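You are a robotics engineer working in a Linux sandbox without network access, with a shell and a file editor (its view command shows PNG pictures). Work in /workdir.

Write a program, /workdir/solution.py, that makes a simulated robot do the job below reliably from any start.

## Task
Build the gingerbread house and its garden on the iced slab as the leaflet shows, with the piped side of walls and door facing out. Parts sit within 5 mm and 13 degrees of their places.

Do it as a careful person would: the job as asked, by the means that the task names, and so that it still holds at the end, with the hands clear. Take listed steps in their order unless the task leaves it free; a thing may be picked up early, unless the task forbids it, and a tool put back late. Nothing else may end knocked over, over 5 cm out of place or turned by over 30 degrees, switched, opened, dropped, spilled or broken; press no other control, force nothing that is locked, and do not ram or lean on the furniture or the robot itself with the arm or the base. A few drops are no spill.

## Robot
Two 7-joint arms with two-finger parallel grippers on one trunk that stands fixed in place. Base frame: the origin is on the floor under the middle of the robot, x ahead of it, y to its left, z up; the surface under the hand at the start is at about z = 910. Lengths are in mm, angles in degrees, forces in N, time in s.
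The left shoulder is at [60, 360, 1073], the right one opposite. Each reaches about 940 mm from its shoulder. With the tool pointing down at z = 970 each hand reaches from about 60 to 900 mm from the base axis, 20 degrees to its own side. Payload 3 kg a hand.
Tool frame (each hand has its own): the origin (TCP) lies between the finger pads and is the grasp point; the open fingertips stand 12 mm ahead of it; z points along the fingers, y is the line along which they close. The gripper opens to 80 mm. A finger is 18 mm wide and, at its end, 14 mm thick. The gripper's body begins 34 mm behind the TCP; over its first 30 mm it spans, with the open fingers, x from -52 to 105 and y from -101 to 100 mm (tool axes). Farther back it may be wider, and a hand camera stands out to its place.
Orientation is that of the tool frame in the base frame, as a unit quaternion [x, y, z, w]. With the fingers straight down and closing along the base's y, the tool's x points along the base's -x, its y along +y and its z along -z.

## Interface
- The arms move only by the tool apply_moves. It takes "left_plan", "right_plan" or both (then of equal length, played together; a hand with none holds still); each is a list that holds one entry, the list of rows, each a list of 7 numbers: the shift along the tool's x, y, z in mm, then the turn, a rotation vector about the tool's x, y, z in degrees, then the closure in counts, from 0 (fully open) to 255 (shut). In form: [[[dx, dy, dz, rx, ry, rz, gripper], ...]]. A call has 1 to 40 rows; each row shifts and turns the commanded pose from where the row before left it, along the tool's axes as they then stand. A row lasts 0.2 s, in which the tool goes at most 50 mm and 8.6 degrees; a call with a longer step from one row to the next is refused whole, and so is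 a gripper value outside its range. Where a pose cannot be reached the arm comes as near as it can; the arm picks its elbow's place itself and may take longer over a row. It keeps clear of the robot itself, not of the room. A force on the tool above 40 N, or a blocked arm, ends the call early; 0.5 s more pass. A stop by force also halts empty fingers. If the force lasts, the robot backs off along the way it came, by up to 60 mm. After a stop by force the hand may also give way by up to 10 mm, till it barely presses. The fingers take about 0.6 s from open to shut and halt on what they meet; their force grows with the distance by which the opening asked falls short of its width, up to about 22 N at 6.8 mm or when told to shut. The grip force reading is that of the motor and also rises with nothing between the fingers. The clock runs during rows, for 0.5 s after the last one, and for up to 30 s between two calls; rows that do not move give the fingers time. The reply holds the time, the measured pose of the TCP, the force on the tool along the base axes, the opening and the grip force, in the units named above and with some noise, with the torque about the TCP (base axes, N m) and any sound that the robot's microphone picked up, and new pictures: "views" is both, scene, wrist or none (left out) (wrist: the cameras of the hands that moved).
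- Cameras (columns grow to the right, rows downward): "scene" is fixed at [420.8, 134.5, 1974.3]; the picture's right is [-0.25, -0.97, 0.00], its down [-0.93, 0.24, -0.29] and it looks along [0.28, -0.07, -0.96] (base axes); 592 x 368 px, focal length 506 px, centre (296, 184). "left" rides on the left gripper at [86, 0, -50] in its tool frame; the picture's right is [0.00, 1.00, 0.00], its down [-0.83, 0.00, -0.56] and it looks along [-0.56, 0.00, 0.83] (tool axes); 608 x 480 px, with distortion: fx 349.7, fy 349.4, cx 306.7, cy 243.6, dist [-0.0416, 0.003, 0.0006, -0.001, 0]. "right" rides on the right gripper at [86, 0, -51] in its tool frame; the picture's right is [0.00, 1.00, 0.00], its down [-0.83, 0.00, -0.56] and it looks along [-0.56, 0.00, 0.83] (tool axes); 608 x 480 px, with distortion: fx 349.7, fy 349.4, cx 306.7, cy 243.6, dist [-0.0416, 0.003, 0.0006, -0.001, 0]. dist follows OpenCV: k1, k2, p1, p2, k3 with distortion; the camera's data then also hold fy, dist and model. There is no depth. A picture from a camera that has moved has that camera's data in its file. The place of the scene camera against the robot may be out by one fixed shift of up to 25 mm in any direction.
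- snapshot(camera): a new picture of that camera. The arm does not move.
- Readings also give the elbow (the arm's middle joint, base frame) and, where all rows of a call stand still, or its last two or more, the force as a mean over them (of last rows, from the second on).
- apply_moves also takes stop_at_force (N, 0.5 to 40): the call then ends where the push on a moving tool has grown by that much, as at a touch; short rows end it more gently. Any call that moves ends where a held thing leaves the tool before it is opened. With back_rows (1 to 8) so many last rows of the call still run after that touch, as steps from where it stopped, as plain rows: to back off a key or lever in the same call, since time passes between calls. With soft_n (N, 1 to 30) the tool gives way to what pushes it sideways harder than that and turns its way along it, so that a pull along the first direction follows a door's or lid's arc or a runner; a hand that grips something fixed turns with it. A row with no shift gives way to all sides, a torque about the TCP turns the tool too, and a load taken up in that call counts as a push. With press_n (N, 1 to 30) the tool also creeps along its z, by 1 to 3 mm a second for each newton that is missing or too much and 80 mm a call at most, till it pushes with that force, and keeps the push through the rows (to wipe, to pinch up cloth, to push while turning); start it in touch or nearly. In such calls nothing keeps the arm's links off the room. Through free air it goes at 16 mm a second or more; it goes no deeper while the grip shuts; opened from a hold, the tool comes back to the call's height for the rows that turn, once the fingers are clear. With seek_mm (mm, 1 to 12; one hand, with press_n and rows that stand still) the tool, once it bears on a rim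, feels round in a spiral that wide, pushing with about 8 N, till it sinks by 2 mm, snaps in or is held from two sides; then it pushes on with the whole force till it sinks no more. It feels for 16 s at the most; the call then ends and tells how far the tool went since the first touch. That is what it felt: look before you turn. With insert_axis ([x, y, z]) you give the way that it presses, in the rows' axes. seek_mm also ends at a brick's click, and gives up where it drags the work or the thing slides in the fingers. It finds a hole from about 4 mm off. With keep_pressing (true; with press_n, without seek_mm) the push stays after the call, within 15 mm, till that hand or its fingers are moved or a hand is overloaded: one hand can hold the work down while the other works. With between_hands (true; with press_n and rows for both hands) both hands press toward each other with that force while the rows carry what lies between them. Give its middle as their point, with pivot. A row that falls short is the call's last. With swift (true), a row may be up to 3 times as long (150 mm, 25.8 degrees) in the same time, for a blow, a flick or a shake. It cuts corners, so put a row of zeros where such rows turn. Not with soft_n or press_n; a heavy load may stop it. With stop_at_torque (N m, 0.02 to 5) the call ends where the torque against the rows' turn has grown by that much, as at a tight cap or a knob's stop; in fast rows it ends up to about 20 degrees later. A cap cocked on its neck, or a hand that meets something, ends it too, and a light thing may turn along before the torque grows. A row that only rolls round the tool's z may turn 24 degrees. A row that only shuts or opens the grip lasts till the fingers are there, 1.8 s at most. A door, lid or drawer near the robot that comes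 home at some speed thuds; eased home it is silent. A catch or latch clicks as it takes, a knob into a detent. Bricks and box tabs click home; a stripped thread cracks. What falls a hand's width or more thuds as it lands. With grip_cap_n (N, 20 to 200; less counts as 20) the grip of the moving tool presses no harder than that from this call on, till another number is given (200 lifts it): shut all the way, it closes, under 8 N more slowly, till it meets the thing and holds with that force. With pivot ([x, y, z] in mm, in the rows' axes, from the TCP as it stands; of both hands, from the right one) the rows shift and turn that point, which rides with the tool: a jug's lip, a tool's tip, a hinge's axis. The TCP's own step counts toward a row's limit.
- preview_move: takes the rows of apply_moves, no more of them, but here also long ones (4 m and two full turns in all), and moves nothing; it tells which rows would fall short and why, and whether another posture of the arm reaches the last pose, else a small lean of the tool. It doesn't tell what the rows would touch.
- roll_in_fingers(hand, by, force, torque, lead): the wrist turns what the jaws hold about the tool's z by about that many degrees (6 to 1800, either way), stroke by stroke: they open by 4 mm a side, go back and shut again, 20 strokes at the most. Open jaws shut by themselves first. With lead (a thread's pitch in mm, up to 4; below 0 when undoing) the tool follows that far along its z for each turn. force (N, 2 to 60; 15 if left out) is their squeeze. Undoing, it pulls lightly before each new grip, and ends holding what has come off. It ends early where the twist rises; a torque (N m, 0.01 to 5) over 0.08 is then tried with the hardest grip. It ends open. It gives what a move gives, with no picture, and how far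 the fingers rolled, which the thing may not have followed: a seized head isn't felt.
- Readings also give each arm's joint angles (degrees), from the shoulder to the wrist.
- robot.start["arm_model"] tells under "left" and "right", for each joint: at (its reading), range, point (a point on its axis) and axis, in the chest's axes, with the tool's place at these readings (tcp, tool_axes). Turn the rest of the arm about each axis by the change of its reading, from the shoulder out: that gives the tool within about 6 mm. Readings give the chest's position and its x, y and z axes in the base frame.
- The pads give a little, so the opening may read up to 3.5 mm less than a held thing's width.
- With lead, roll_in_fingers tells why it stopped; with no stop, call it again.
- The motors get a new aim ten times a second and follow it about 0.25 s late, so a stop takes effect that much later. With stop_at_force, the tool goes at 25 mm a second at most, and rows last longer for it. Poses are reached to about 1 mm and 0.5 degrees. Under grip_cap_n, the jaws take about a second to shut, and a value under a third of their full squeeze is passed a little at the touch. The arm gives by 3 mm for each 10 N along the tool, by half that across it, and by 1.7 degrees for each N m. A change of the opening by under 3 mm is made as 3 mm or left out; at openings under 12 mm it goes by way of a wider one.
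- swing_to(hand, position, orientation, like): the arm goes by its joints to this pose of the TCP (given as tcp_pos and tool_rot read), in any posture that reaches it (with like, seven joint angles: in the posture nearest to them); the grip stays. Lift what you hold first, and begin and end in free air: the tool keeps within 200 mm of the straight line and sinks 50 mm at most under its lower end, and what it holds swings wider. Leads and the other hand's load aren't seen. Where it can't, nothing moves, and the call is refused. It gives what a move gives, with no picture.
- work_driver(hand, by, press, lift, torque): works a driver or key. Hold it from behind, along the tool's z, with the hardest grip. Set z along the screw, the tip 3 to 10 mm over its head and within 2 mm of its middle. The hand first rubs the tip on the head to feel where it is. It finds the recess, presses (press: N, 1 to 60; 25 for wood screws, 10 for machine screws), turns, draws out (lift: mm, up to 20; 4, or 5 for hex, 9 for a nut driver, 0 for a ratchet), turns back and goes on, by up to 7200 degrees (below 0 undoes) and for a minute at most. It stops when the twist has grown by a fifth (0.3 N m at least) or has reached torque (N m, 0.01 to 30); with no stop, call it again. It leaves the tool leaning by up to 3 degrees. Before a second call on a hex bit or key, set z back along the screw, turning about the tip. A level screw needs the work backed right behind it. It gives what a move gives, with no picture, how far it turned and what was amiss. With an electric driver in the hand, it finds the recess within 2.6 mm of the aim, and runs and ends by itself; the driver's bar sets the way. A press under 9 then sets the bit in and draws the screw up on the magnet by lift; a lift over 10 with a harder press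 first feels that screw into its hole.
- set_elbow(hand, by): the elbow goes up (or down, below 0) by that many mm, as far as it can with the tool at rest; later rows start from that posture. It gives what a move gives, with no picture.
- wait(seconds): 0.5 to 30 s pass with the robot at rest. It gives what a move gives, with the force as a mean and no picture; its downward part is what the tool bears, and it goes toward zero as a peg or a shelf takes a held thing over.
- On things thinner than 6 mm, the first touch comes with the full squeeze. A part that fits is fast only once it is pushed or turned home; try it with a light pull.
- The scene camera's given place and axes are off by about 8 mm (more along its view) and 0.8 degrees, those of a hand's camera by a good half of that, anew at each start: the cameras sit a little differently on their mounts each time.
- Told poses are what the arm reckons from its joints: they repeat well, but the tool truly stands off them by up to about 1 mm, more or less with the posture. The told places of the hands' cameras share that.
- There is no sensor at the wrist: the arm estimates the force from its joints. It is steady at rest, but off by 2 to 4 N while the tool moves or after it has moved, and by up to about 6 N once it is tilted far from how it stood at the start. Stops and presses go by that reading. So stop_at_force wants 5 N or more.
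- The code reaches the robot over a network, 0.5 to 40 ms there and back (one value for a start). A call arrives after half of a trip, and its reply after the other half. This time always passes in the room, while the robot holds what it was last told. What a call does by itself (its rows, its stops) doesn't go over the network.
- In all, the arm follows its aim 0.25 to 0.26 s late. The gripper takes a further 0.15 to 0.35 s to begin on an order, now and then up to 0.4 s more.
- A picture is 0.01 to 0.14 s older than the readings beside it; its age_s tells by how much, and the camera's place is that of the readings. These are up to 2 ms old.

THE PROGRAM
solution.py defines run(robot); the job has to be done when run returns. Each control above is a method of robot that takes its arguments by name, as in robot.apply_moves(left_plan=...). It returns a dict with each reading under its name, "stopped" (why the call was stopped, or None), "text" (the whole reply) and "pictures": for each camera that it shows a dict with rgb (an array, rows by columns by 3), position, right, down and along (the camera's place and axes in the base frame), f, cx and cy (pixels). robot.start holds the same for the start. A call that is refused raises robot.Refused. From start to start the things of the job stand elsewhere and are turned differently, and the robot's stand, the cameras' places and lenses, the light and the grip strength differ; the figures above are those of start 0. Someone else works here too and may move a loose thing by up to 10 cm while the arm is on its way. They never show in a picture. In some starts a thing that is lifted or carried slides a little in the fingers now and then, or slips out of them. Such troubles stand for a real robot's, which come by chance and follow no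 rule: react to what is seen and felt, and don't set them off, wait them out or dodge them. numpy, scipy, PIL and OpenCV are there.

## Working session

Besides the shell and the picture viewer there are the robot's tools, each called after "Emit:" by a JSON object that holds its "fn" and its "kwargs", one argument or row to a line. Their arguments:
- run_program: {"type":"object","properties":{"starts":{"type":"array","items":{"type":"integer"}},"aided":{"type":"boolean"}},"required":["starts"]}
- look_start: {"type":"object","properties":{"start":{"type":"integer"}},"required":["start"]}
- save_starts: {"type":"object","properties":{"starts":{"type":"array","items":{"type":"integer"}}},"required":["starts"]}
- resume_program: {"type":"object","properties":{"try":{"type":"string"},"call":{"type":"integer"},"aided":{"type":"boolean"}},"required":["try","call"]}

Start 0 reads:
t: 0.0
left_tcp_pos: [508.6, 180.4, 1182.5]
left_tool_rot: [0.001, 1.0, 0.0, -0.001]
left_wrist_force: [0.0, 0.0, 0.0]
left_ft_torque: [0.0, 0.0, 0.0]
left_finger_gap: 80.1
left_finger_force: 0.0
left_joint angles: [12.5, -14.3, 8.3, 117.7, 2.1, 76.5, 19.9]
left_elbow: [57.9, 347.9, 1398.9]
right_tcp_pos: [633.7, -283.5, 1251.2]
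right_tool_rot: [0.001, 1.0, 0.0, 0.001]
right_wrist_force: [0.0, 0.0, 0.0]
right_ft_torque: [0.0, 0.0, 0.0]
right_finger_gap: 80.1
right_finger_force: 0.0
right_joint angles: [4.9, 4.1, 2.8, 86.9, -0.2, 88.9, 7.8]
right_elbow: [164.2, -347.0, 1382.1]
chest position: [0.1, 0.0, 1073.1]
chest axes: [[1.0, -0.0002, 0.0], [0.0002, 1.0, 0.0], [0.0, 0.0, 1.0]]
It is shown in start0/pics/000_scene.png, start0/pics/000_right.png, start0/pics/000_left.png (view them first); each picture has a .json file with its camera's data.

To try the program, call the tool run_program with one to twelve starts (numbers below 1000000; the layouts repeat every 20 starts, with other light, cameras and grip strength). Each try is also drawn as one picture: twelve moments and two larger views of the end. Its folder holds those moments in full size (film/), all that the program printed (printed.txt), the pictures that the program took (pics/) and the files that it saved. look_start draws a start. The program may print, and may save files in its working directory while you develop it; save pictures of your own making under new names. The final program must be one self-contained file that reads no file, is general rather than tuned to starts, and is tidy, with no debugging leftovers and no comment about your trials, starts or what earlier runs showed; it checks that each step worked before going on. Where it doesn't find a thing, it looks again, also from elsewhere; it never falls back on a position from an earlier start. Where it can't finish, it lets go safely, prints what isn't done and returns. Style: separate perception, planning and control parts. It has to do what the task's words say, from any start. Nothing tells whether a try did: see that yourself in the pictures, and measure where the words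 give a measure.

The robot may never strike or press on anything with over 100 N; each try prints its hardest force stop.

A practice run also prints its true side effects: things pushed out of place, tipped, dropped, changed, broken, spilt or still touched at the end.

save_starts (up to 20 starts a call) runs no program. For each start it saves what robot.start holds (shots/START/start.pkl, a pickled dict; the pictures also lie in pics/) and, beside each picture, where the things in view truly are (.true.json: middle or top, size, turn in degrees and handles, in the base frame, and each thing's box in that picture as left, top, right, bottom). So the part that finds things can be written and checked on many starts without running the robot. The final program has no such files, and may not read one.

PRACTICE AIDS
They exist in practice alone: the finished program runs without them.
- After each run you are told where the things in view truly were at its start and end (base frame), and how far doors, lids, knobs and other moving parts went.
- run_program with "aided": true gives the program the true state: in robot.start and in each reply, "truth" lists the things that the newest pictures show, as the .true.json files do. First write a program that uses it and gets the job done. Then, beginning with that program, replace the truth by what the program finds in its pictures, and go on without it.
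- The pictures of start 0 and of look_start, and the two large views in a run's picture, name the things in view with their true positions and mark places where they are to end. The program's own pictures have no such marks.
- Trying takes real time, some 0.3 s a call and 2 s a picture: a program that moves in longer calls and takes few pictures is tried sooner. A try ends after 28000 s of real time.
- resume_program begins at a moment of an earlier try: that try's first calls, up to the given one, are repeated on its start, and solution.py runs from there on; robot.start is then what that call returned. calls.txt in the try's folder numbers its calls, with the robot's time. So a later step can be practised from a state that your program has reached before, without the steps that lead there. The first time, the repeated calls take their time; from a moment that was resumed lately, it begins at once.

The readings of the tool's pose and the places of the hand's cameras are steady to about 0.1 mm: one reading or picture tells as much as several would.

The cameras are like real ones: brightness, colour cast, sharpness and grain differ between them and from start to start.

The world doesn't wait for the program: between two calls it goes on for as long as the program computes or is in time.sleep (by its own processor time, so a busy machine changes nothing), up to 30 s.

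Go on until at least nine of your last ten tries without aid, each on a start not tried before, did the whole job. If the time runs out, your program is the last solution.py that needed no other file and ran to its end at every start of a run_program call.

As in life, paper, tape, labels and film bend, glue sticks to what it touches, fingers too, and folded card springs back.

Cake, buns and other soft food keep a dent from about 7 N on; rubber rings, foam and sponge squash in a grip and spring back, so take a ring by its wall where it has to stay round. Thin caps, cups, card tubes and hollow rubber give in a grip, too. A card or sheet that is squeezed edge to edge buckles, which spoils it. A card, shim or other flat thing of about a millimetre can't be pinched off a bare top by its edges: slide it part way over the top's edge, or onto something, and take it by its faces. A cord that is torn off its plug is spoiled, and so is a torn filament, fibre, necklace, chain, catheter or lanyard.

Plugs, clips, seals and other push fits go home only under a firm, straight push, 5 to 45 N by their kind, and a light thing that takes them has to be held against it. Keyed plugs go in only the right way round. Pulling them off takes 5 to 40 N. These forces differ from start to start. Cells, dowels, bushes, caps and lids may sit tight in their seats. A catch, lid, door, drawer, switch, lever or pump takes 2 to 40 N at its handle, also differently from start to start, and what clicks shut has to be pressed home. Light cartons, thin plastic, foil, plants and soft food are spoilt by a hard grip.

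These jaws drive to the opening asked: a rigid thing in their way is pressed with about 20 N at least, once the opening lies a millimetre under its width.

```bash
cd /workdir; ls -laR . | head -50; cat start0/pics/*.json; nproc; free -g; python3 -c "import sys, numpy, scipy, cv2, PIL; print(sys.version, numpy.__version__, scipy.__version__, cv2.__version__)"
```

```text
.:
total 16
drwxr-xr-x  4 agent agent 4096 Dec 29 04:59 .
drwxr-xr-x 22 root  root  4096 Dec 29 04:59 ..
drwxr-xr-x  2 agent agent 4096 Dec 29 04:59 pics
drwxr-xr-x  3 agent agent 4096 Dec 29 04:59 start0

./pics:
total 8
drwxr-xr-x 2 agent agent 4096 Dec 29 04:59 .
drwxr-xr-x 4 agent agent 4096 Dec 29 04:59 ..

./start0:
total 12
drwxr-xr-x 3 agent agent 4096 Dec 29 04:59 .
drwxr-xr-x 4 agent agent 4096 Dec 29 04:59 ..
drwxr-xr-x 2 agent agent 4096 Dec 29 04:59 pics

./start0/pics:
total 1288
drwxr-xr-x 2 agent agent   4096 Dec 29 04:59 .
drwxr-xr-x 3 agent agent   4096 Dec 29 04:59 ..
-rw-r--r-- 1 agent agent    269 Jan  1  1970 000_left.json
-rw-r--r-- 1 agent agent 413147 Jan  1  1970 000_left.png
-rw-r--r-- 1 agent agent    273 Jan  1  1970 000_right.json
-rw-r--r-- 1 agent agent 473220 Jan  1  1970 000_right.png
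-rw-r--r-- 1 agent agent    197 Jan  1  1970 000_scene.json
-rw-r--r-- 1 agent agent 407567 Jan  1  1970 000_scene.png
{"position": [422.2, 180.6, 1233.6], "right": [0.0031, 1.0, 0.0003], "down": [0.8271, -0.0027, 0.562], "along": [0.562, -0.0015, -0.8271], "f": 349.7, "cx": 306.7, "cy": 243.6, "fy": 349.4, "dist": [-0.0416, 0.003, 0.0006, -0.001, 0], "model": "radial", "age_s": 0.092}{"position": [547.5, -283.5, 1302.3], "right": [0.0013, 1.0, -0.0005], "down": [0.8257, -0.0007, 0.5642], "along": [0.5642, -0.0011, -0.8257], "f": 349.7, "cx": 306.7, "cy": 243.6, "fy": 349.4, "dist": [-0.0416, 0.003, 0.0006, -0.001, 0], "model": "radial", "age_s": 0.101}{"position": [420.8, 134.5, 1974.3], "right": [-0.2513, -0.9679, 0.0], "down": [-0.9255, 0.2403, -0.2928], "along": [0.2834, -0.0736, -0.9562], "f": 505.5, "cx": 296.0, "cy": 184.0, "age_s": 0.108}2
               total        used        free      shared  buff/cache   available
Mem:               3           0           3           0           0           3
Swap:              0           0           0
3.13.15 (main, Aug  5 2026, 12:25:43) [GCC 15.3.0] 2.3.5 1.16.1 4.12.0
```

View /workdir/start0/pics/000_scene.png

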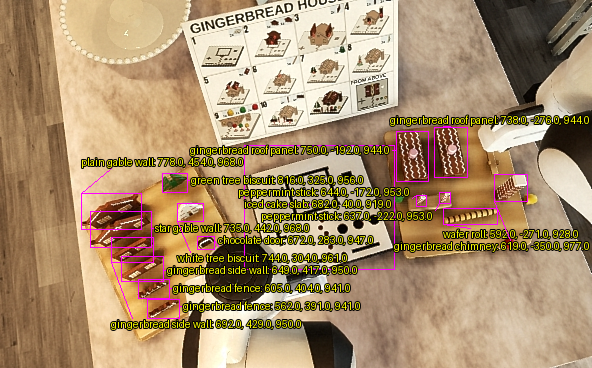

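View /workdir/start0/pics/000_left.png

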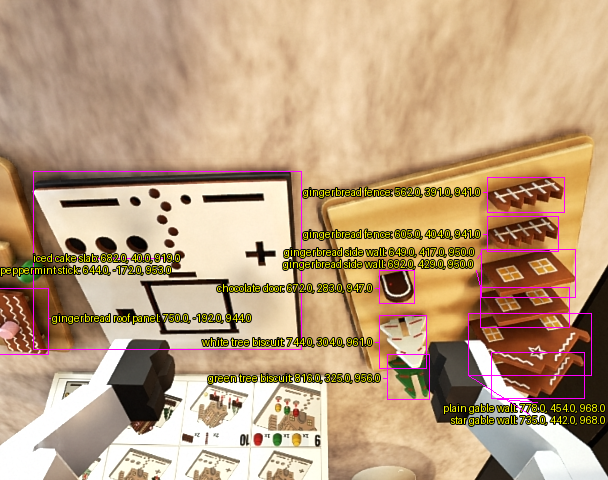

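View /workdir/start0/pics/000_right.png

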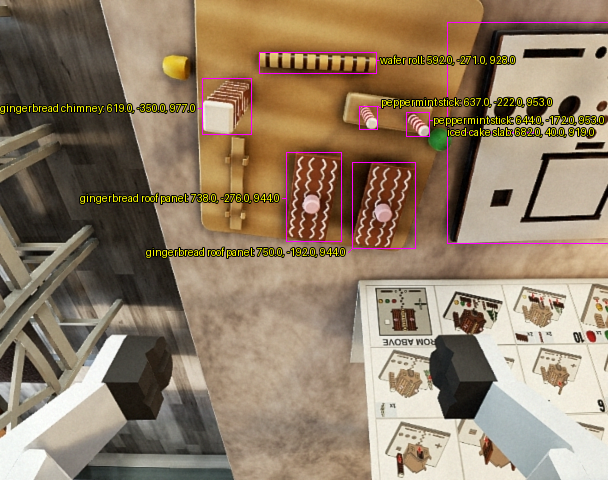

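Emit:
{"fn": "save_starts", "kwargs": {
  "starts": [0,1,2,3,4,5,6,7,8,9,10,11,12,13,14,15,16,17,18,19]
}}

```text
shots/0: start.pkl, pics/000_scene.true.json, pics/000_right.true.json, pics/000_left.true.json
shots/1: start.pkl, pics/000_scene.true.json, pics/000_right.true.json, pics/000_left.true.json
shots/2: start.pkl, pics/000_scene.true.json, pics/000_right.true.json, pics/000_left.true.json
shots/3: start.pkl, pics/000_scene.true.json, pics/000_right.true.json, pics/000_left.true.json
shots/4: start.pkl, pics/000_scene.true.json, pics/000_right.true.json, pics/000_left.true.json
shots/5: start.pkl, pics/000_scene.true.json, pics/000_right.true.json, pics/000_left.true.json
shots/6: start.pkl, pics/000_scene.true.json, pics/000_right.true.json, pics/000_left.true.json
shots/7: start.pkl, pics/000_scene.true.json, pics/000_right.true.json, pics/000_left.true.json
shots/8: start.pkl, pics/000_scene.true.json, pics/000_right.true.json, pics/000_left.true.json
shots/9: start.pkl, pics/000_scene.true.json, pics/000_right.true.json, pics/000_left.true.json
shots/10: start.pkl, pics/000_scene.true.json, pics/000_right.true.json, pics/000_left.true.json
shots/11: start.pkl, pics/000_scene.true.json, pics/000_right.true.json, pics/000_left.true.json
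shots/12: start.pkl, pics/000_scene.true.json, pics/000_right.true.json, pics/000_left.true.json
shots/13: start.pkl, pics/000_scene.true.json, pics/000_right.true.json, pics/000_left.true.json
shots/14: start.pkl, pics/000_scene.true.json, pics/000_right.true.json, pics/000_left.true.json
shots/15: start.pkl, pics/000_scene.true.json, pics/000_right.true.json, pics/000_left.true.json
shots/16: start.pkl, pics/000_scene.true.json, pics/000_right.true.json, pics/000_left.true.json
shots/17: start.pkl, pics/000_scene.true.json, pics/000_right.true.json, pics/000_left.true.json
shots/18: start.pkl, pics/000_scene.true.json, pics/000_right.true.json, pics/000_left.true.json
shots/19: start.pkl, pics/000_scene.true.json, pics/000_right.true.json, pics/000_left.true.json
```

```bash
cd /workdir; ls -R shots/0; cat shots/0/pics/000_scene.true.json | python3 -m json.tool --compact; python3 - <<'E'
import pickle
s=pickle.load(open('shots/0/start.pkl','rb'))
for k,v in s.items():
    if k=='pictures':
        for c,p in v.items():
            print(c,{a:(b if a!='rgb' else b.shape) for a,b in p.items()})
    else: print(k,':',v)
E
```

```text
shots/0:
pics
start.pkl

shots/0/pics:
000_left.json
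000_left.png
000_left.true.json
000_right.json
000_right.png
000_right.true.json
000_scene.json
000_scene.png
000_scene.true.json
{"time_s":0.0,"things":[{"name":"iced cake slab","centre":[682.0,40.0,919.0],"size":[264.0,248.0,18.0],"yaw":-88.0,"tilt":0,"foot_top_z":[910.0,928.0],"box":[244,145,394,269]},{"name":"plain gable wall","centre":[778.0,454.0,968.0],"size":[126.0,7.0,93.0],"yaw":-74.0,"tilt":0,"foot_top_z":[922.0,1015.0],"box":[81,193,141,229]},{"name":"star gable wall","centre":[735.0,442.0,968.0],"size":[126.0,7.0,93.0],"yaw":-74.0,"tilt":0,"foot_top_z":[922.0,1015.0],"box":[90,211,151,247]},{"name":"gingerbread side wall","centre":[692.0,429.0,950.0],"size":[75.0,7.0,56.0],"yaw":-74.0,"tilt":0,"foot_top_z":[922.0,978.0],"box":[111,237,153,262]},{"name":"gingerbread roof panel","centre":[750.0,-192.0,944.0],"size":[50.0,110.0,24.0],"yaw":-98.0,"tilt":0,"foot_top_z":[932.0,956.0],"box":[396,131,428,181]},{"name":"gingerbread fence","centre":[605.0,404.0,941.0],"size":[60.0,7.0,38.0],"yaw":-74.0,"tilt":0,"foot_top_z":[922.0,960.0],"box":[138,279,169,298]},{"name":"peppermint stick","centre":[644.0,-172.0,953.0],"size":[10.0,10.0,62.0],"yaw":-98.0,"tilt":0,"foot_top_z":[922.0,984.0],"box":[416,195,426,206]},{"name":"gingerbread side wall","centre":[649.0,417.0,950.0],"size":[75.0,7.0,56.0],"yaw":-74.0,"tilt":0,"foot_top_z":[922.0,978.0],"box":[121,256,163,281]},{"name":"gingerbread roof panel","centre":[738.0,-276.0,944.0],"size":[50.0,110.0,24.0],"yaw":-98.0,"tilt":0,"foot_top_z":[932.0,956.0],"box":[434,127,467,177]},{"name":"gingerbread fence","centre":[562.0,391.0,941.0],"size":[60.0,7.0,38.0],"yaw":-74.0,"tilt":0,"foot_top_z":[922.0,960.0],"box":[147,299,179,318]},{"name":"peppermint stick","centre":[637.0,-222.0,953.0],"size":[10.0,10.0,62.0],"yaw":-98.0,"tilt":0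,"foot_top_z":[922.0,984.0],"box":[439,192,450,203]},{"name":"wafer roll","centre":[592.0,-271.0,928.0],"size":[13.0,112.0,13.0],"yaw":177.0,"tilt":0,"foot_top_z":[922.0,935.0],"box":[443,208,497,224]},{"name":"chocolate door","centre":[672.0,283.0,947.0],"size":[32.0,7.0,50.0],"yaw":-74.0,"tilt":0,"foot_top_z":[922.0,972.0],"box":[197,236,214,249]},{"name":"gingerbread chimney","centre":[619.0,-350.0,977.0],"size":[22.0,22.0,110.0],"yaw":-98.0,"tilt":0,"foot_top_z":[922.0,1032.0],"box":[494,174,527,201]},{"name":"green tree biscuit","centre":[816.0,325.0,956.0],"size":[58.0,7.0,69.0],"yaw":-74.0,"tilt":0,"foot_top_z":[922.0,991.0],"box":[162,173,187,192]},{"name":"white tree biscuit","centre":[744.0,304.0,961.0],"size":[58.0,7.0,78.0],"yaw":-74.0,"tilt":0,"foot_top_z":[922.0,1000.0],"box":[177,203,203,221]}]}
stopped : None
text : t: 0.0
left_tcp_pos: [508.6, 180.4, 1182.5]
left_tool_rot: [0.001, 1.0, 0.0, -0.001]
left_wrist_force: [0.0, 0.0, 0.0]
left_ft_torque: [0.0, 0.0, 0.0]
left_finger_gap: 80.1
left_finger_force: 0.0
left_joint angles: [12.5, -14.3, 8.3, 117.7, 2.1, 76.5, 19.9]
left_elbow: [57.9, 347.9, 1398.9]
right_tcp_pos: [633.7, -283.5, 1251.2]
right_tool_rot: [0.001, 1.0, 0.0, 0.001]
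right_wrist_force: [0.0, 0.0, 0.0]
right_ft_torque: [0.0, 0.0, 0.0]
right_finger_gap: 80.1
right_finger_force: 0.0
right_joint angles: [4.9, 4.1, 2.8, 86.9, -0.2, 88.9, 7.8]
right_elbow: [164.2, -347.0, 1382.1]
chest position: [0.1, 0.0, 1073.1]
chest axes: [[1.0, -0.0002, 0.0], [0.0002, 1.0, 0.0], [0.0, 0.0, 1.0]]
t : 0.0
left_tcp_pos : [508.6, 180.4, 1182.5]
left_tool_rot : [0.001, 1.0, 0.0, -0.001]
left_wrist_force : [0.0, 0.0, 0.0]
left_ft_torque : [0.0, 0.0, 0.0]
left_finger_gap : 80.1
left_finger_force : 0.0
left_joint angles : [12.5, -14.3, 8.3, 117.7, 2.1, 76.5, 19.9]
left_elbow : [57.9, 347.9, 1398.9]
right_tcp_pos : [633.7, -283.5, 1251.2]
right_tool_rot : [0.001, 1.0, 0.0, 0.001]
right_wrist_force : [0.0, 0.0, 0.0]
right_ft_torque : [0.0, 0.0, 0.0]
right_finger_gap : 80.1
right_finger_force : 0.0
right_joint angles : [4.9, 4.1, 2.8, 86.9, -0.2, 88.9, 7.8]
right_elbow : [164.2, -347.0, 1382.1]
chest position : [0.1, 0.0, 1073.1]
chest axes : [[1.0, -0.0002, 0.0], [0.0002, 1.0, 0.0], [0.0, 0.0, 1.0]]
scene {'position': array([ 420.8,  134.5, 1974.3]), 'right': array([-0.2513, -0.9679,  0.    ]), 'down': array([-0.9255,  0.2403, -0.2928]), 'along': array([ 0.2834, -0.0736, -0.9562]), 'f': 505.5, 'cx': 296.0, 'cy': 184.0, 'age_s': 0.108, 'rgb': (368, 592, 3)}
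right {'position': array([ 547.5, -283.5, 1302.3]), 'right': array([ 1.3e-03,  1.0e+00, -5.0e-04]), 'down': array([ 8.257e-01, -7.000e-04,  5.642e-01]), 'along': array([ 0.5642, -0.0011, -0.8257]), 'f': 349.7, 'cx': 306.7, 'cy': 243.6, 'fy': 349.4, 'dist': array([-0.0416,  0.003 ,  0.0006, -0.001 ,  0.    ]), 'model': 'radial', 'age_s': 0.101, 'rgb': (480, 608, 3)}
left {'position': array([ 422.2,  180.6, 1233.6]), 'right': array([3.1e-03, 1.0e+00, 3.0e-04]), 'down': array([ 0.8271, -0.0027,  0.562 ]), 'along': array([ 0.562 , -0.0015, -0.8271]), 'f': 349.7, 'cx': 306.7, 'cy': 243.6, 'fy': 349.4, 'dist': array([-0.0416,  0.003 ,  0.0006, -0.001 ,  0.    ]), 'model': 'radial', 'age_s': 0.092, 'rgb': (480, 608, 3)}
arm_model : {'left': {'at': [12.51, -14.32, 8.3, 117.72, 2.1, 76.54, 19.92], 'range': [[-164.0, 164.0], [-99.0, 99.0], [-164.0, 164.0], [6.0, 174.0], [-164.0, 164.0], [-33.0, 179.0], [-209.0, 119.0]], 'point': [[60.0, 360.0, 0.0], [60.0, 360.0, 0.0], [-16.3, 376.9, 306.2], [58.3, 348.2, 326.4], [426.1, 210.7, 316.7], [426.1, 210.7, 316.7], [508.6, 180.5, 209.6]], 'axis': [[0.0, 0.0, -1.0], [0.2166, 0.9763, 0.0], [0.2415, -0.0536, -0.9689], [0.3508, 0.9358, 0.0357], [-0.9133, 0.3335, 0.234], [0.343, 0.9393, 0.0001], [0.0012, -0.0005, 1.0]], 'slides': [False, False, False, False, False, False, False], 'tcp': [508.5, 180.6, 109.6], 'tool_axes': [[-1.0, 0.0024, 0.0012], [0.0024, 1.0, 0.0005], [-0.0012, 0.0005, -1.0]]}, 'right': {'at': [4.93, 4.13, 2.83, 86.86, -0.22, 88.94, 7.81], 'range': [[-164.0, 164.0], [-99.0, 99.0], [-164.0, 164.0], [6.0, 174.0], [-164.0, 164.0], [-33.0, 179.0], [-209.0, 119.0]], 'point': [[60.0, -360.0, 0.0], [60.0, -360.0, 0.0], [82.7, -358.0, 315.2], [164.2, -346.9, 309.2], [546.1, -295.2, 385.1], [546.1, -295.2, 385.1], [633.4, -283.4, 278.2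]], 'axis': [[0.0, 0.0, 1.0], [-0.0859, 0.9963, 0.0], [0.0718, 0.0062, 0.9974], [-0.1349, 0.9909, 0.0036], [0.9907, 0.1349, -0.0172], [-0.135, 0.9909, -0.0003], [0.0013, -0.0001, -1.0]], 'slides': [False, False, False, False, False, False, False], 'tcp': [633.6, -283.4, 178.2], 'tool_axes': [[-1.0, 0.0009, -0.0013], [0.0009, 1.0, -0.0001], [0.0013, -0.0001, -1.0]]}}
```

```bash
cd /workdir; mkdir -p w; python3 - <<'E'
import cv2, numpy as np
ims=[cv2.imread(f'shots/{i}/pics/000_scene.png') for i in range(20)]
print([im.shape for im in ims])
for k in range(0,20,9):
    sub=ims[k:k+9]
    sub=[cv2.resize(s,(592,368)) for s in sub]
    while len(sub)<9: sub.append(np.zeros_like(sub[0]))
    for j,s in enumerate(sub): cv2.putText(s,str(k+j),(5,25),0,0.9,(0,0,255),2)
    cv2.imwrite(f'w/sc{k}.png',np.vstack([np.hstack(sub[i:i+3]) for i in (0,3,6)]))
im=ims[0]
cv2.imwrite('w/s0big.png',cv2.resize(im,None,fx=3,fy=3,interpolation=cv2.INTER_CUBIC))
E
```

```text
[(368, 592, 3), (368, 592, 3), (368, 592, 3), (368, 592, 3), (368, 592, 3), (368, 592, 3), (368, 592, 3), (368, 592, 3), (368, 592, 3), (368, 592, 3), (368, 592, 3), (368, 592, 3), (368, 592, 3), (368, 592, 3), (368, 592, 3), (368, 592, 3), (368, 592, 3), (368, 592, 3), (368, 592, 3), (368, 592, 3)]
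```

View /workdir/w/s0big.png

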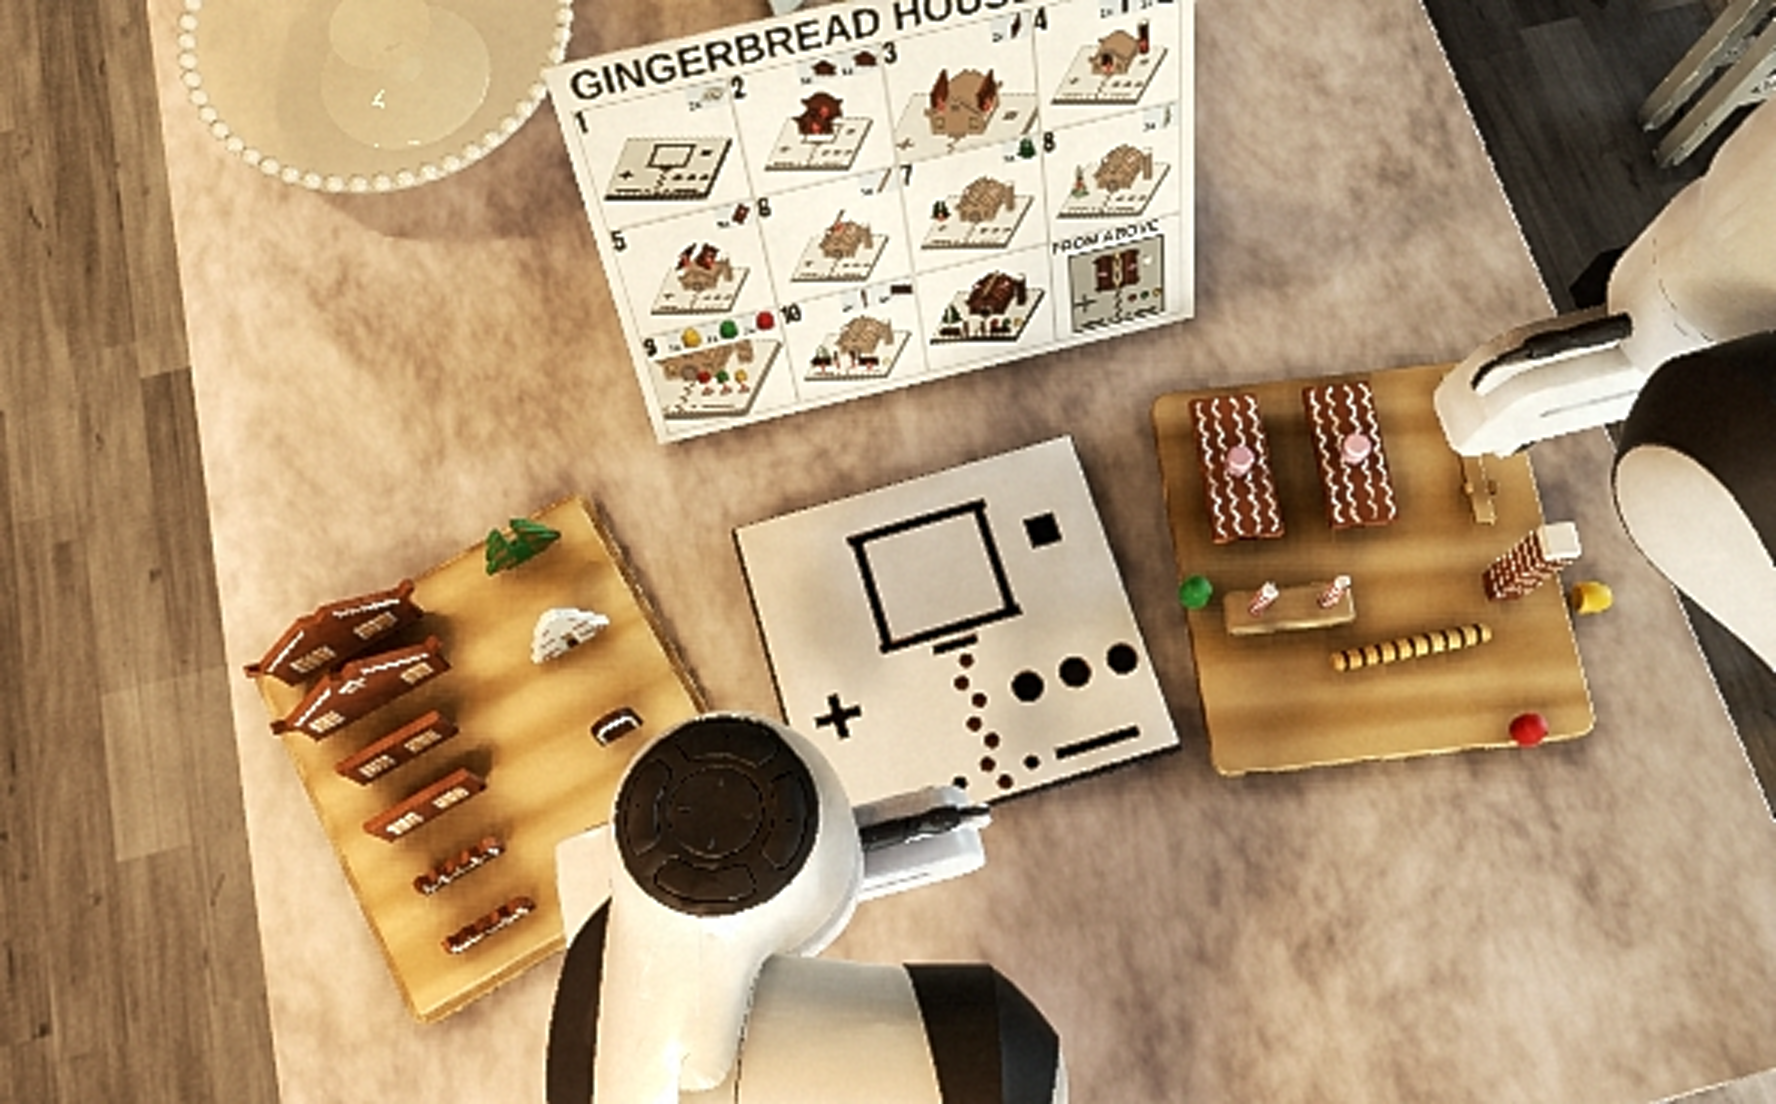

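View /workdir/w/sc0.png

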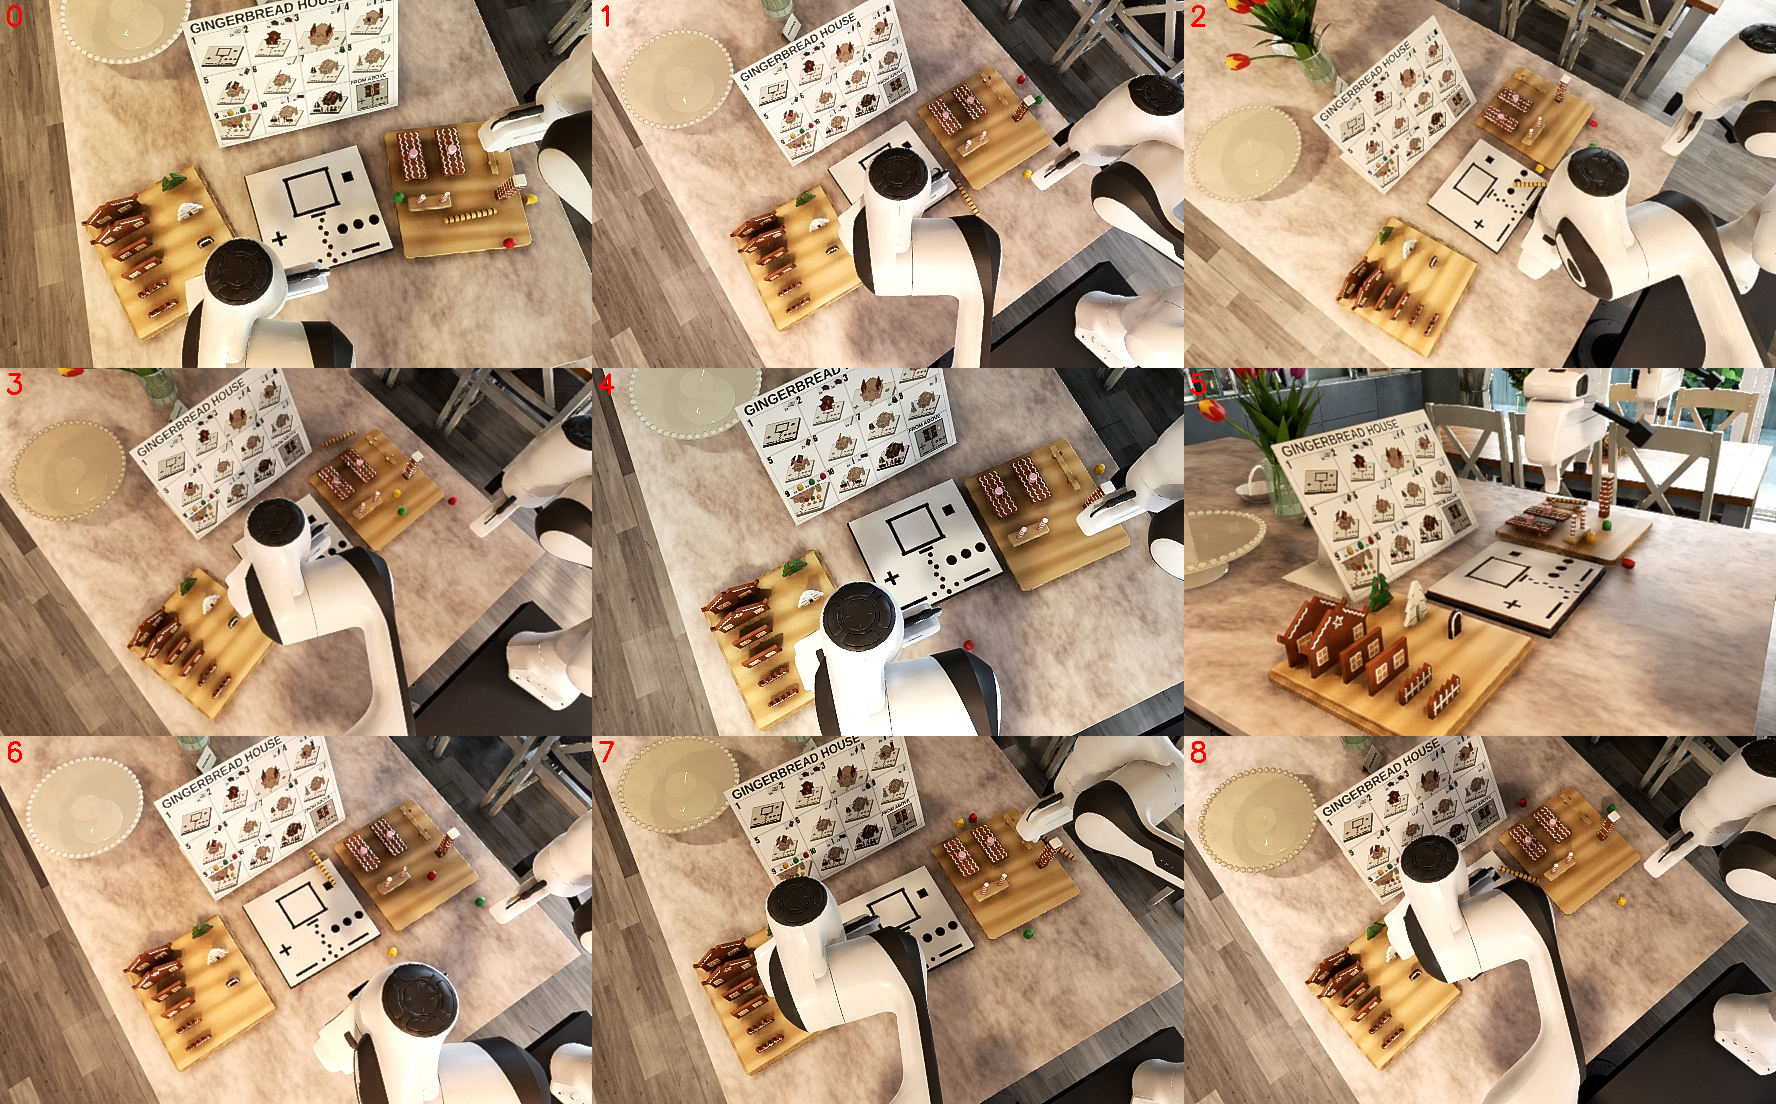

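View /workdir/w/sc9.png

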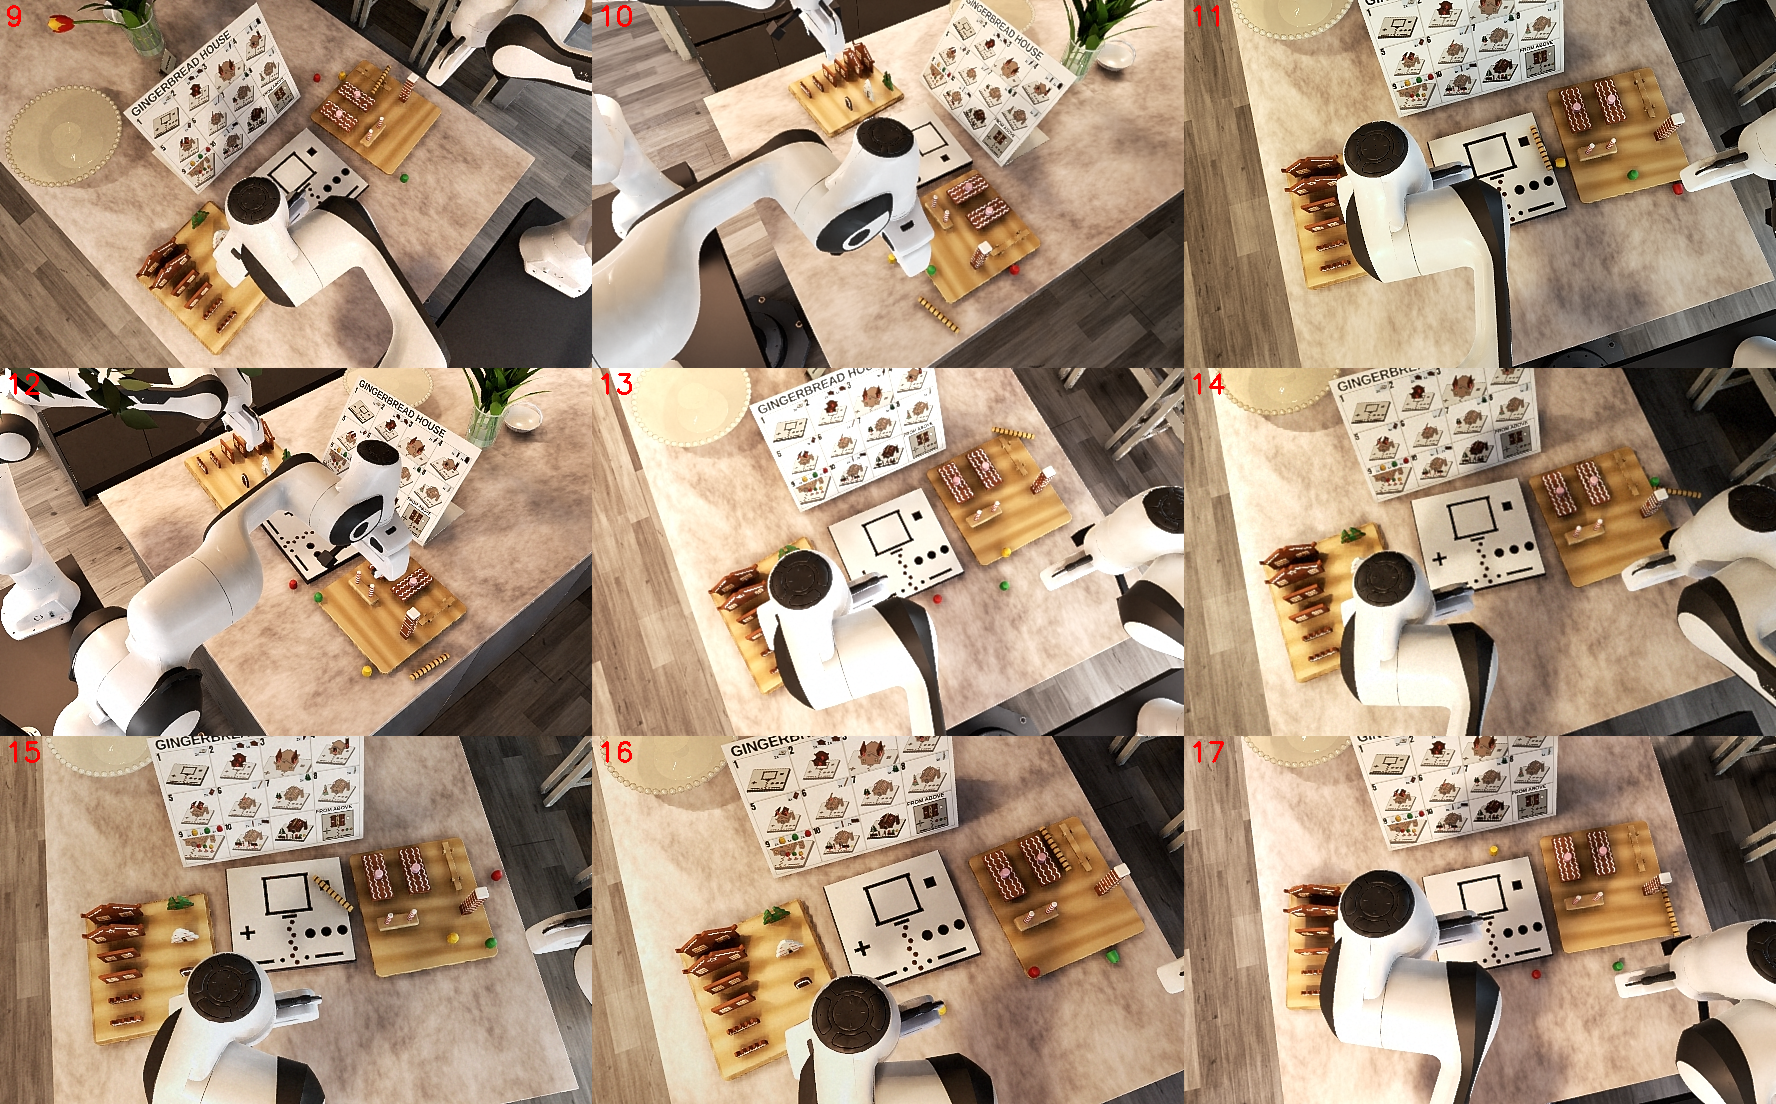

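```bash
cd /workdir; python3 - <<'E'
import json,pickle,numpy as np,glob
def R(a): a=np.radians(a); return np.array([[np.cos(a),-np.sin(a)],[np.sin(a),np.cos(a)]])
names=set()
for i in range(20):
    T={}
    for c in ('scene','left','right'):
        for t in json.load(open(f'shots/{i}/pics/000_{c}.true.json'))['things']:
            T[(t['name'],tuple(t['centre']))]=t; names.add(t['name'])
    s=pickle.load(open(f'shots/{i}/start.pkl','rb'))
    g=lambda n:[(t['centre'],t['yaw'],t['tilt']) for k,t in T.items() if k[0]==n]
    print(i,'slab',g('iced cake slab'),'gable',g('plain gable wall'),'chim',g('gingerbread chimney'),'wafer',g('wafer roll'))
    print('    L',s['left_tcp_pos'],s['left_tool_rot'],'R',s['right_tcp_pos'],s['right_tool_rot'],'scene',s['pictures']['scene']['position'],s['pictures']['scene']['f'],s['pictures']['left']['f'],s['pictures']['left']['rgb'].shape, s['chest position'])
print(names)
E
```

```text
0 slab [([682.0, 40.0, 919.0], -88.0, 0)] gable [([778.0, 454.0, 968.0], -74.0, 0)] chim [([619.0, -350.0, 977.0], -98.0, 0)] wafer [([592.0, -271.0, 928.0], 177.0, 0)]
    L [508.6, 180.4, 1182.5] [0.001, 1.0, 0.0, -0.001] R [633.7, -283.5, 1251.2] [0.001, 1.0, 0.0, 0.001] scene [ 420.8  134.5 1974.3] 505.5 349.7 (480, 608, 3) [0.1, 0.0, 1073.1]
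1 slab [([700.0, -65.0, 919.0], -90.0, 0)] gable [([784.0, 295.0, 968.0], -94.0, 0)] chim [([650.0, -458.0, 977.0], -92.0, 0)] wafer [([544.0, -202.0, 917.0], -94.0, 135)]
    L [558.9, 33.1, 1237.0] [0.0, 1.0, -0.001, 0.0] R [464.2, -322.0, 1199.9] [0.0, 1.0, 0.0, 0.0] scene [ 440.6  132.2 1961.9] 398.3 349.7 (480, 608, 3) [-0.1, 0.0, 1072.9]
2 slab [([722.0, -63.0, 919.0], -91.0, 0)] gable [([860.0, 339.0, 968.0], -84.0, 0)] chim [([717.0, -455.0, 977.0], -90.0, 0)] wafer [([628.0, -154.0, 934.0], -54.0, 0)]
    L [516.9, 43.1, 1259.5] [0.0, 1.0, 0.0, 0.0] R [405.5, -350.7, 1193.5] [0.001, 1.0, 0.0, 0.0] scene [ 551.8  264.2 1919.5] 369.5 349.7 (480, 608, 3) [-0.0, -0.1, 1072.9]
3 slab [([699.0, -14.0, 919.0], -95.0, 0)] gable [([781.0, 392.0, 968.0], -78.0, 0)] chim [([669.0, -401.0, 977.0], -91.0, 0)] wafer [([889.0, -341.0, 916.0], -16.0, 0)]
    L [606.5, 105.6, 1224.0] [0.0, 1.0, 0.0, 0.0] R [435.1, -343.7, 1165.8] [0.0, 1.0, 0.0, 0.0] scene [ 452.8  218.2 1952.3] 404.2 349.7 (480, 608, 3) [0.1, -0.0, 1073.0]
4 slab [([732.0, 19.0, 919.0], -89.0, 0)] gable [([782.0, 429.0, 968.0], -84.0, 0)] chim [([667.0, -355.0, 977.0], -90.0, 0)] wafer [([547.0, -461.0, 916.0], 52.0, 171)]
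    L [535.0, 217.2, 1216.5] [0.0, 1.0, 0.0, 0.0] R [579.3, -261.7, 1176.6] [0.0, 1.0, 0.0, 0.0] scene [ 427.6  217.2 1979.8] 505.0 349.7 (480, 608, 3) [0.2, -0.1, 1072.9]
5 slab [([681.0, 50.0, 919.0], -90.0, 0)] gable [([827.0, 404.0, 968.0], -90.0, 0)] chim [([655.0, -350.0, 977.0], -93.0, 0)] wafer [([772.0, -396.0, 928.0], -80.0, 9)]
    L [556.8, 159.1, 1172.4] [0.0, 1.0, 0.001, 0.0] R [540.9, -247.2, 1196.3] [0.0, 1.0, 0.0, 0.0] scene [ 299.7  816.6 1376.7] 505.5 349.7 (480, 608, 3) [0.1, -0.1, 1072.9]
6 slab [([750.0, 33.0, 919.0], -92.0, 0)] gable [([867.0, 411.0, 968.0], -90.0, 0)] chim [([717.0, -355.0, 977.0], -90.0, 0)] wafer [([851.0, -70.0, 934.0], 90.0, 9)]
    L [472.4, 110.7, 1257.3] [-0.001, 1.0, 0.0, 0.0] R [499.0, -271.1, 1200.5] [0.0, 1.0, 0.0, 0.0] scene [ 481.   230.5 1935.8] 419.1 349.7 (480, 608, 3) [0.0, -0.3, 1073.0]
7 slab [([685.0, 40.0, 919.0], -91.0, 0)] gable [([806.0, 437.0, 968.0], -86.0, 0)] chim [([667.0, -355.0, 977.0], -90.0, 0)] wafer [([693.0, -427.0, 916.0], 109.0, 0)]
    L [601.9, 244.5, 1187.0] [0.0, 1.0, 0.0, 0.0] R [644.4, -270.0, 1192.3] [0.0, 1.0, 0.0, 0.0] scene [ 367.5  249.  1944.1] 449.9 349.7 (480, 608, 3) [-0.0, 0.1, 1073.0]
8 slab [([707.0, 52.0, 919.0], -90.0, 0)] gable [([812.0, 430.0, 968.0], -84.0, 0)] chim [([676.0, -338.0, 977.0], -90.0, 0)] wafer [([727.0, -85.0, 933.0], -56.0, 5)]
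    L [653.5, 176.3, 1211.9] [0.0, 1.0, 0.0, 0.0] R [500.3, -271.7, 1194.4] [0.0, 1.0, 0.0, 0.0] scene [ 462.2  263.1 1951.3] 414.3 349.7 (480, 608, 3) [0.1, 0.0, 1073.0]
9 slab [([689.0, 32.0, 919.0], -94.0, 0)] gable [([811.0, 423.0, 968.0], -88.0, 0)] chim [([655.0, -370.0, 977.0], -87.0, 0)] wafer [([743.0, -372.0, 933.0], -169.0, 9)]
    L [597.2, 241.4, 1169.3] [0.0, 1.0, 0.0, 0.0] R [569.5, -316.9, 1208.4] [0.001, 1.0, 0.0, -0.001] scene [ 455.6  314.6 1930.6] 394.6 349.7 (480, 608, 3) [-0.0, -0.0, 1073.0]
10 slab [([787.0, 28.0, 919.0], -93.0, 0)] gable [([831.0, 401.0, 968.0], -85.0, 0)] chim [([717.0, -355.0, 977.0], -90.0, 0)] wafer [([573.0, -404.0, 916.0], 17.0, 0)]
    L [619.6, 192.1, 1238.2] [0.0, 1.0, 0.0, 0.0] R [516.4, -273.5, 1171.4] [0.001, 1.0, 0.001, 0.0] scene [ 380.7 -503.2 1789.3] 375.2 349.7 (480, 608, 3) [-0.2, -0.1, 1073.1]
11 slab [([672.0, 137.0, 919.0], -90.0, 0)] gable [([799.0, 525.0, 968.0], -91.0, 0)] chim [([647.0, -258.0, 977.0], -93.0, 0)] wafer [([698.0, 19.0, 934.0], 93.0, 9)]
    L [595.4, 314.3, 1188.3] [0.001, 1.0, 0.0, 0.001] R [488.6, -194.3, 1213.0] [0.0, 1.0, 0.0, 0.0] scene [ 418.5  257.5 1944.8] 453.5 349.7 (480, 608, 3) [-0.1, -0.0, 1073.1]
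12 slab [([752.0, -18.0, 919.0], -94.0, 0)] gable [([842.0, 372.0, 968.0], -93.0, 0)] chim [([717.0, -405.0, 977.0], -90.0, 0)] wafer [([706.0, -497.0, 916.0], -96.0, 0)]
    L [665.3, 214.7, 1150.0] [-0.001, 1.0, 0.0, 0.0] R [632.5, -298.2, 1203.9] [0.0, 1.0, 0.0, 0.0] scene [ 170.7 -709.7 2041.6] 505.5 349.7 (480, 608, 3) [-0.0, -0.2, 1072.9]
13 slab [([743.0, 97.0, 919.0], -91.0, 0)] gable [([819.0, 472.0, 968.0], -83.0, 0)] chim [([734.0, -297.0, 977.0], -87.0, 0)] wafer [([901.0, -323.0, 928.0], 143.0, 9)]
    L [597.0, 287.6, 1240.5] [0.0, 1.0, 0.0, 0.0] R [498.8, -169.9, 1184.7] [0.0, 1.0, 0.0, 0.001] scene [ 448.  254. 2005.] 455.0 349.7 (480, 608, 3) [-0.1, 0.1, 1072.8]
14 slab [([725.0, 27.0, 919.0], -94.0, 0)] gable [([788.0, 430.0, 968.0], -85.0, 0)] chim [([661.0, -365.0, 977.0], -88.0, 0)] wafer [([692.0, -462.0, 916.0], -26.0, 5)]
    L [525.3, 197.7, 1167.2] [0.0, 1.0, 0.0, 0.0] R [478.6, -250.4, 1160.0] [0.0, 1.0, 0.0, -0.001] scene [ 354.6  160.7 1984.3] 492.1 349.7 (480, 608, 3) [-0.0, -0.2, 1073.0]
15 slab [([779.0, -22.0, 919.0], -94.0, 0)] gable [([831.0, 344.0, 968.0], -89.0, 0)] chim [([717.0, -405.0, 977.0], -90.0, 0)] wafer [([805.0, -124.0, 934.0], -54.0, 0)]
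    L [520.9, 83.7, 1218.5] [0.0, 1.0, 0.0, 0.0] R [549.7, -421.8, 1254.0] [0.0, 1.0, 0.0, 0.0] scene [ 435.1   40.9 1973.6] 505.5 349.7 (480, 608, 3) [-0.0, 0.1, 1072.9]
16 slab [([781.0, 70.0, 919.0], -91.0, 0)] gable [([858.0, 443.0, 968.0], -86.0, 0)] chim [([694.0, -347.0, 977.0], -87.0, 0)] wafer [([812.0, -298.0, 928.0], 96.0, 0)]
    L [549.4, 208.5, 1195.7] [0.0, 1.0, 0.0, 0.0] R [479.7, -262.4, 1247.5] [0.0, 1.0, 0.0, 0.0] scene [ 475.5  183.9 1929.1] 505.5 349.7 (480, 608, 3) [0.0, 0.0, 1072.8]
17 slab [([700.0, 35.0, 919.0], -90.0, 0)] gable [([825.0, 407.0, 968.0], -99.0, 0)] chim [([678.0, -350.0, 977.0], -92.0, 0)] wafer [([617.0, -387.0, 928.0], 89.0, 0)]
    L [604.6, 172.9, 1258.5] [0.0, 1.0, 0.0, 0.0] R [479.7, -214.8, 1213.1] [0.0, 1.0, 0.0, 0.0] scene [ 473.9  113.  1958.1] 447.7 349.7 (480, 608, 3) [0.0, -0.1, 1073.0]
18 slab [([702.0, 89.0, 919.0], -91.0, 0)] gable [([805.0, 439.0, 968.0], -95.0, 0)] chim [([641.0, -294.0, 977.0], -91.0, 0)] wafer [([491.0, -255.0, 923.0], 44.0, 6)]
    L [617.7, 202.9, 1152.5] [0.0, 1.0, 0.0, 0.0] R [621.5, -303.7, 1240.3] [0.0, 1.0, 0.0, 0.0] scene [ 420.5  207.5 1956.7] 456.2 349.7 (480, 608, 3) [0.1, -0.0, 1073.0]
19 slab [([666.0, -61.0, 919.0], -90.0, 0)] gable [([782.0, 317.0, 968.0], -83.0, 0)] chim [([658.0, -450.0, 977.0], -95.0, 0)] wafer [([658.0, -562.0, 916.0], -108.0, 154)]
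    L [553.6, 84.2, 1230.0] [0.0, 1.0, 0.0, 0.0] R [419.3, -312.0, 1242.7] [0.0, 1.0, -0.001, 0.001] scene [ 425.8   39.2 1989.9] 468.7 349.7 (480, 608, 3) [0.1, 0.1, 1073.1]
{'gingerbread roof panel', 'star gable wall', 'wafer roll', 'gingerbread chimney', 'plain gable wall', 'iced cake slab', 'white tree biscuit', 'chocolate door', 'green tree biscuit', 'gingerbread fence', 'gingerbread side wall', 'peppermint stick'}
```

Emit:
{"fn": "look_start", "kwargs": {
  "start": 5
}}

```text
t: 0.0
left_tcp_pos: [556.8, 159.1, 1172.4]
left_tool_rot: [0.0, 1.0, 0.001, 0.0]
left_wrist_force: [0.0, 0.0, 0.0]
left_ft_torque: [0.0, 0.0, 0.0]
left_finger_gap: 80.0
left_finger_force: 0.1
left_joint angles: [15.5, -4.9, 6.2, 109.2, 0.5, 75.7, 21.6]
left_elbow: [111.2, 336.9, 1395.0]
right_tcp_pos: [540.9, -247.2, 1196.3]
right_tool_rot: [0.0, 1.0, 0.0, 0.0]
right_wrist_force: [0.0, 0.0, 0.0]
right_ft_torque: [0.0, 0.0, 0.0]
right_finger_gap: 80.0
right_finger_force: 0.0
right_joint angles: [6.5, -12.4, 6.1, 113.8, 1.3, 78.5, 12.1]
right_elbow: [70.8, -350.0, 1398.9]
chest position: [0.1, -0.1, 1072.9]
chest axes: [[1.0, -0.0002, 0.0], [0.0002, 1.0, 0.0], [0.0, 0.0, 1.0]]
pictures: runs/002_start5/pics/000_scene.png, runs/002_start5/pics/000_right.png, runs/002_start5/pics/000_left.png
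```

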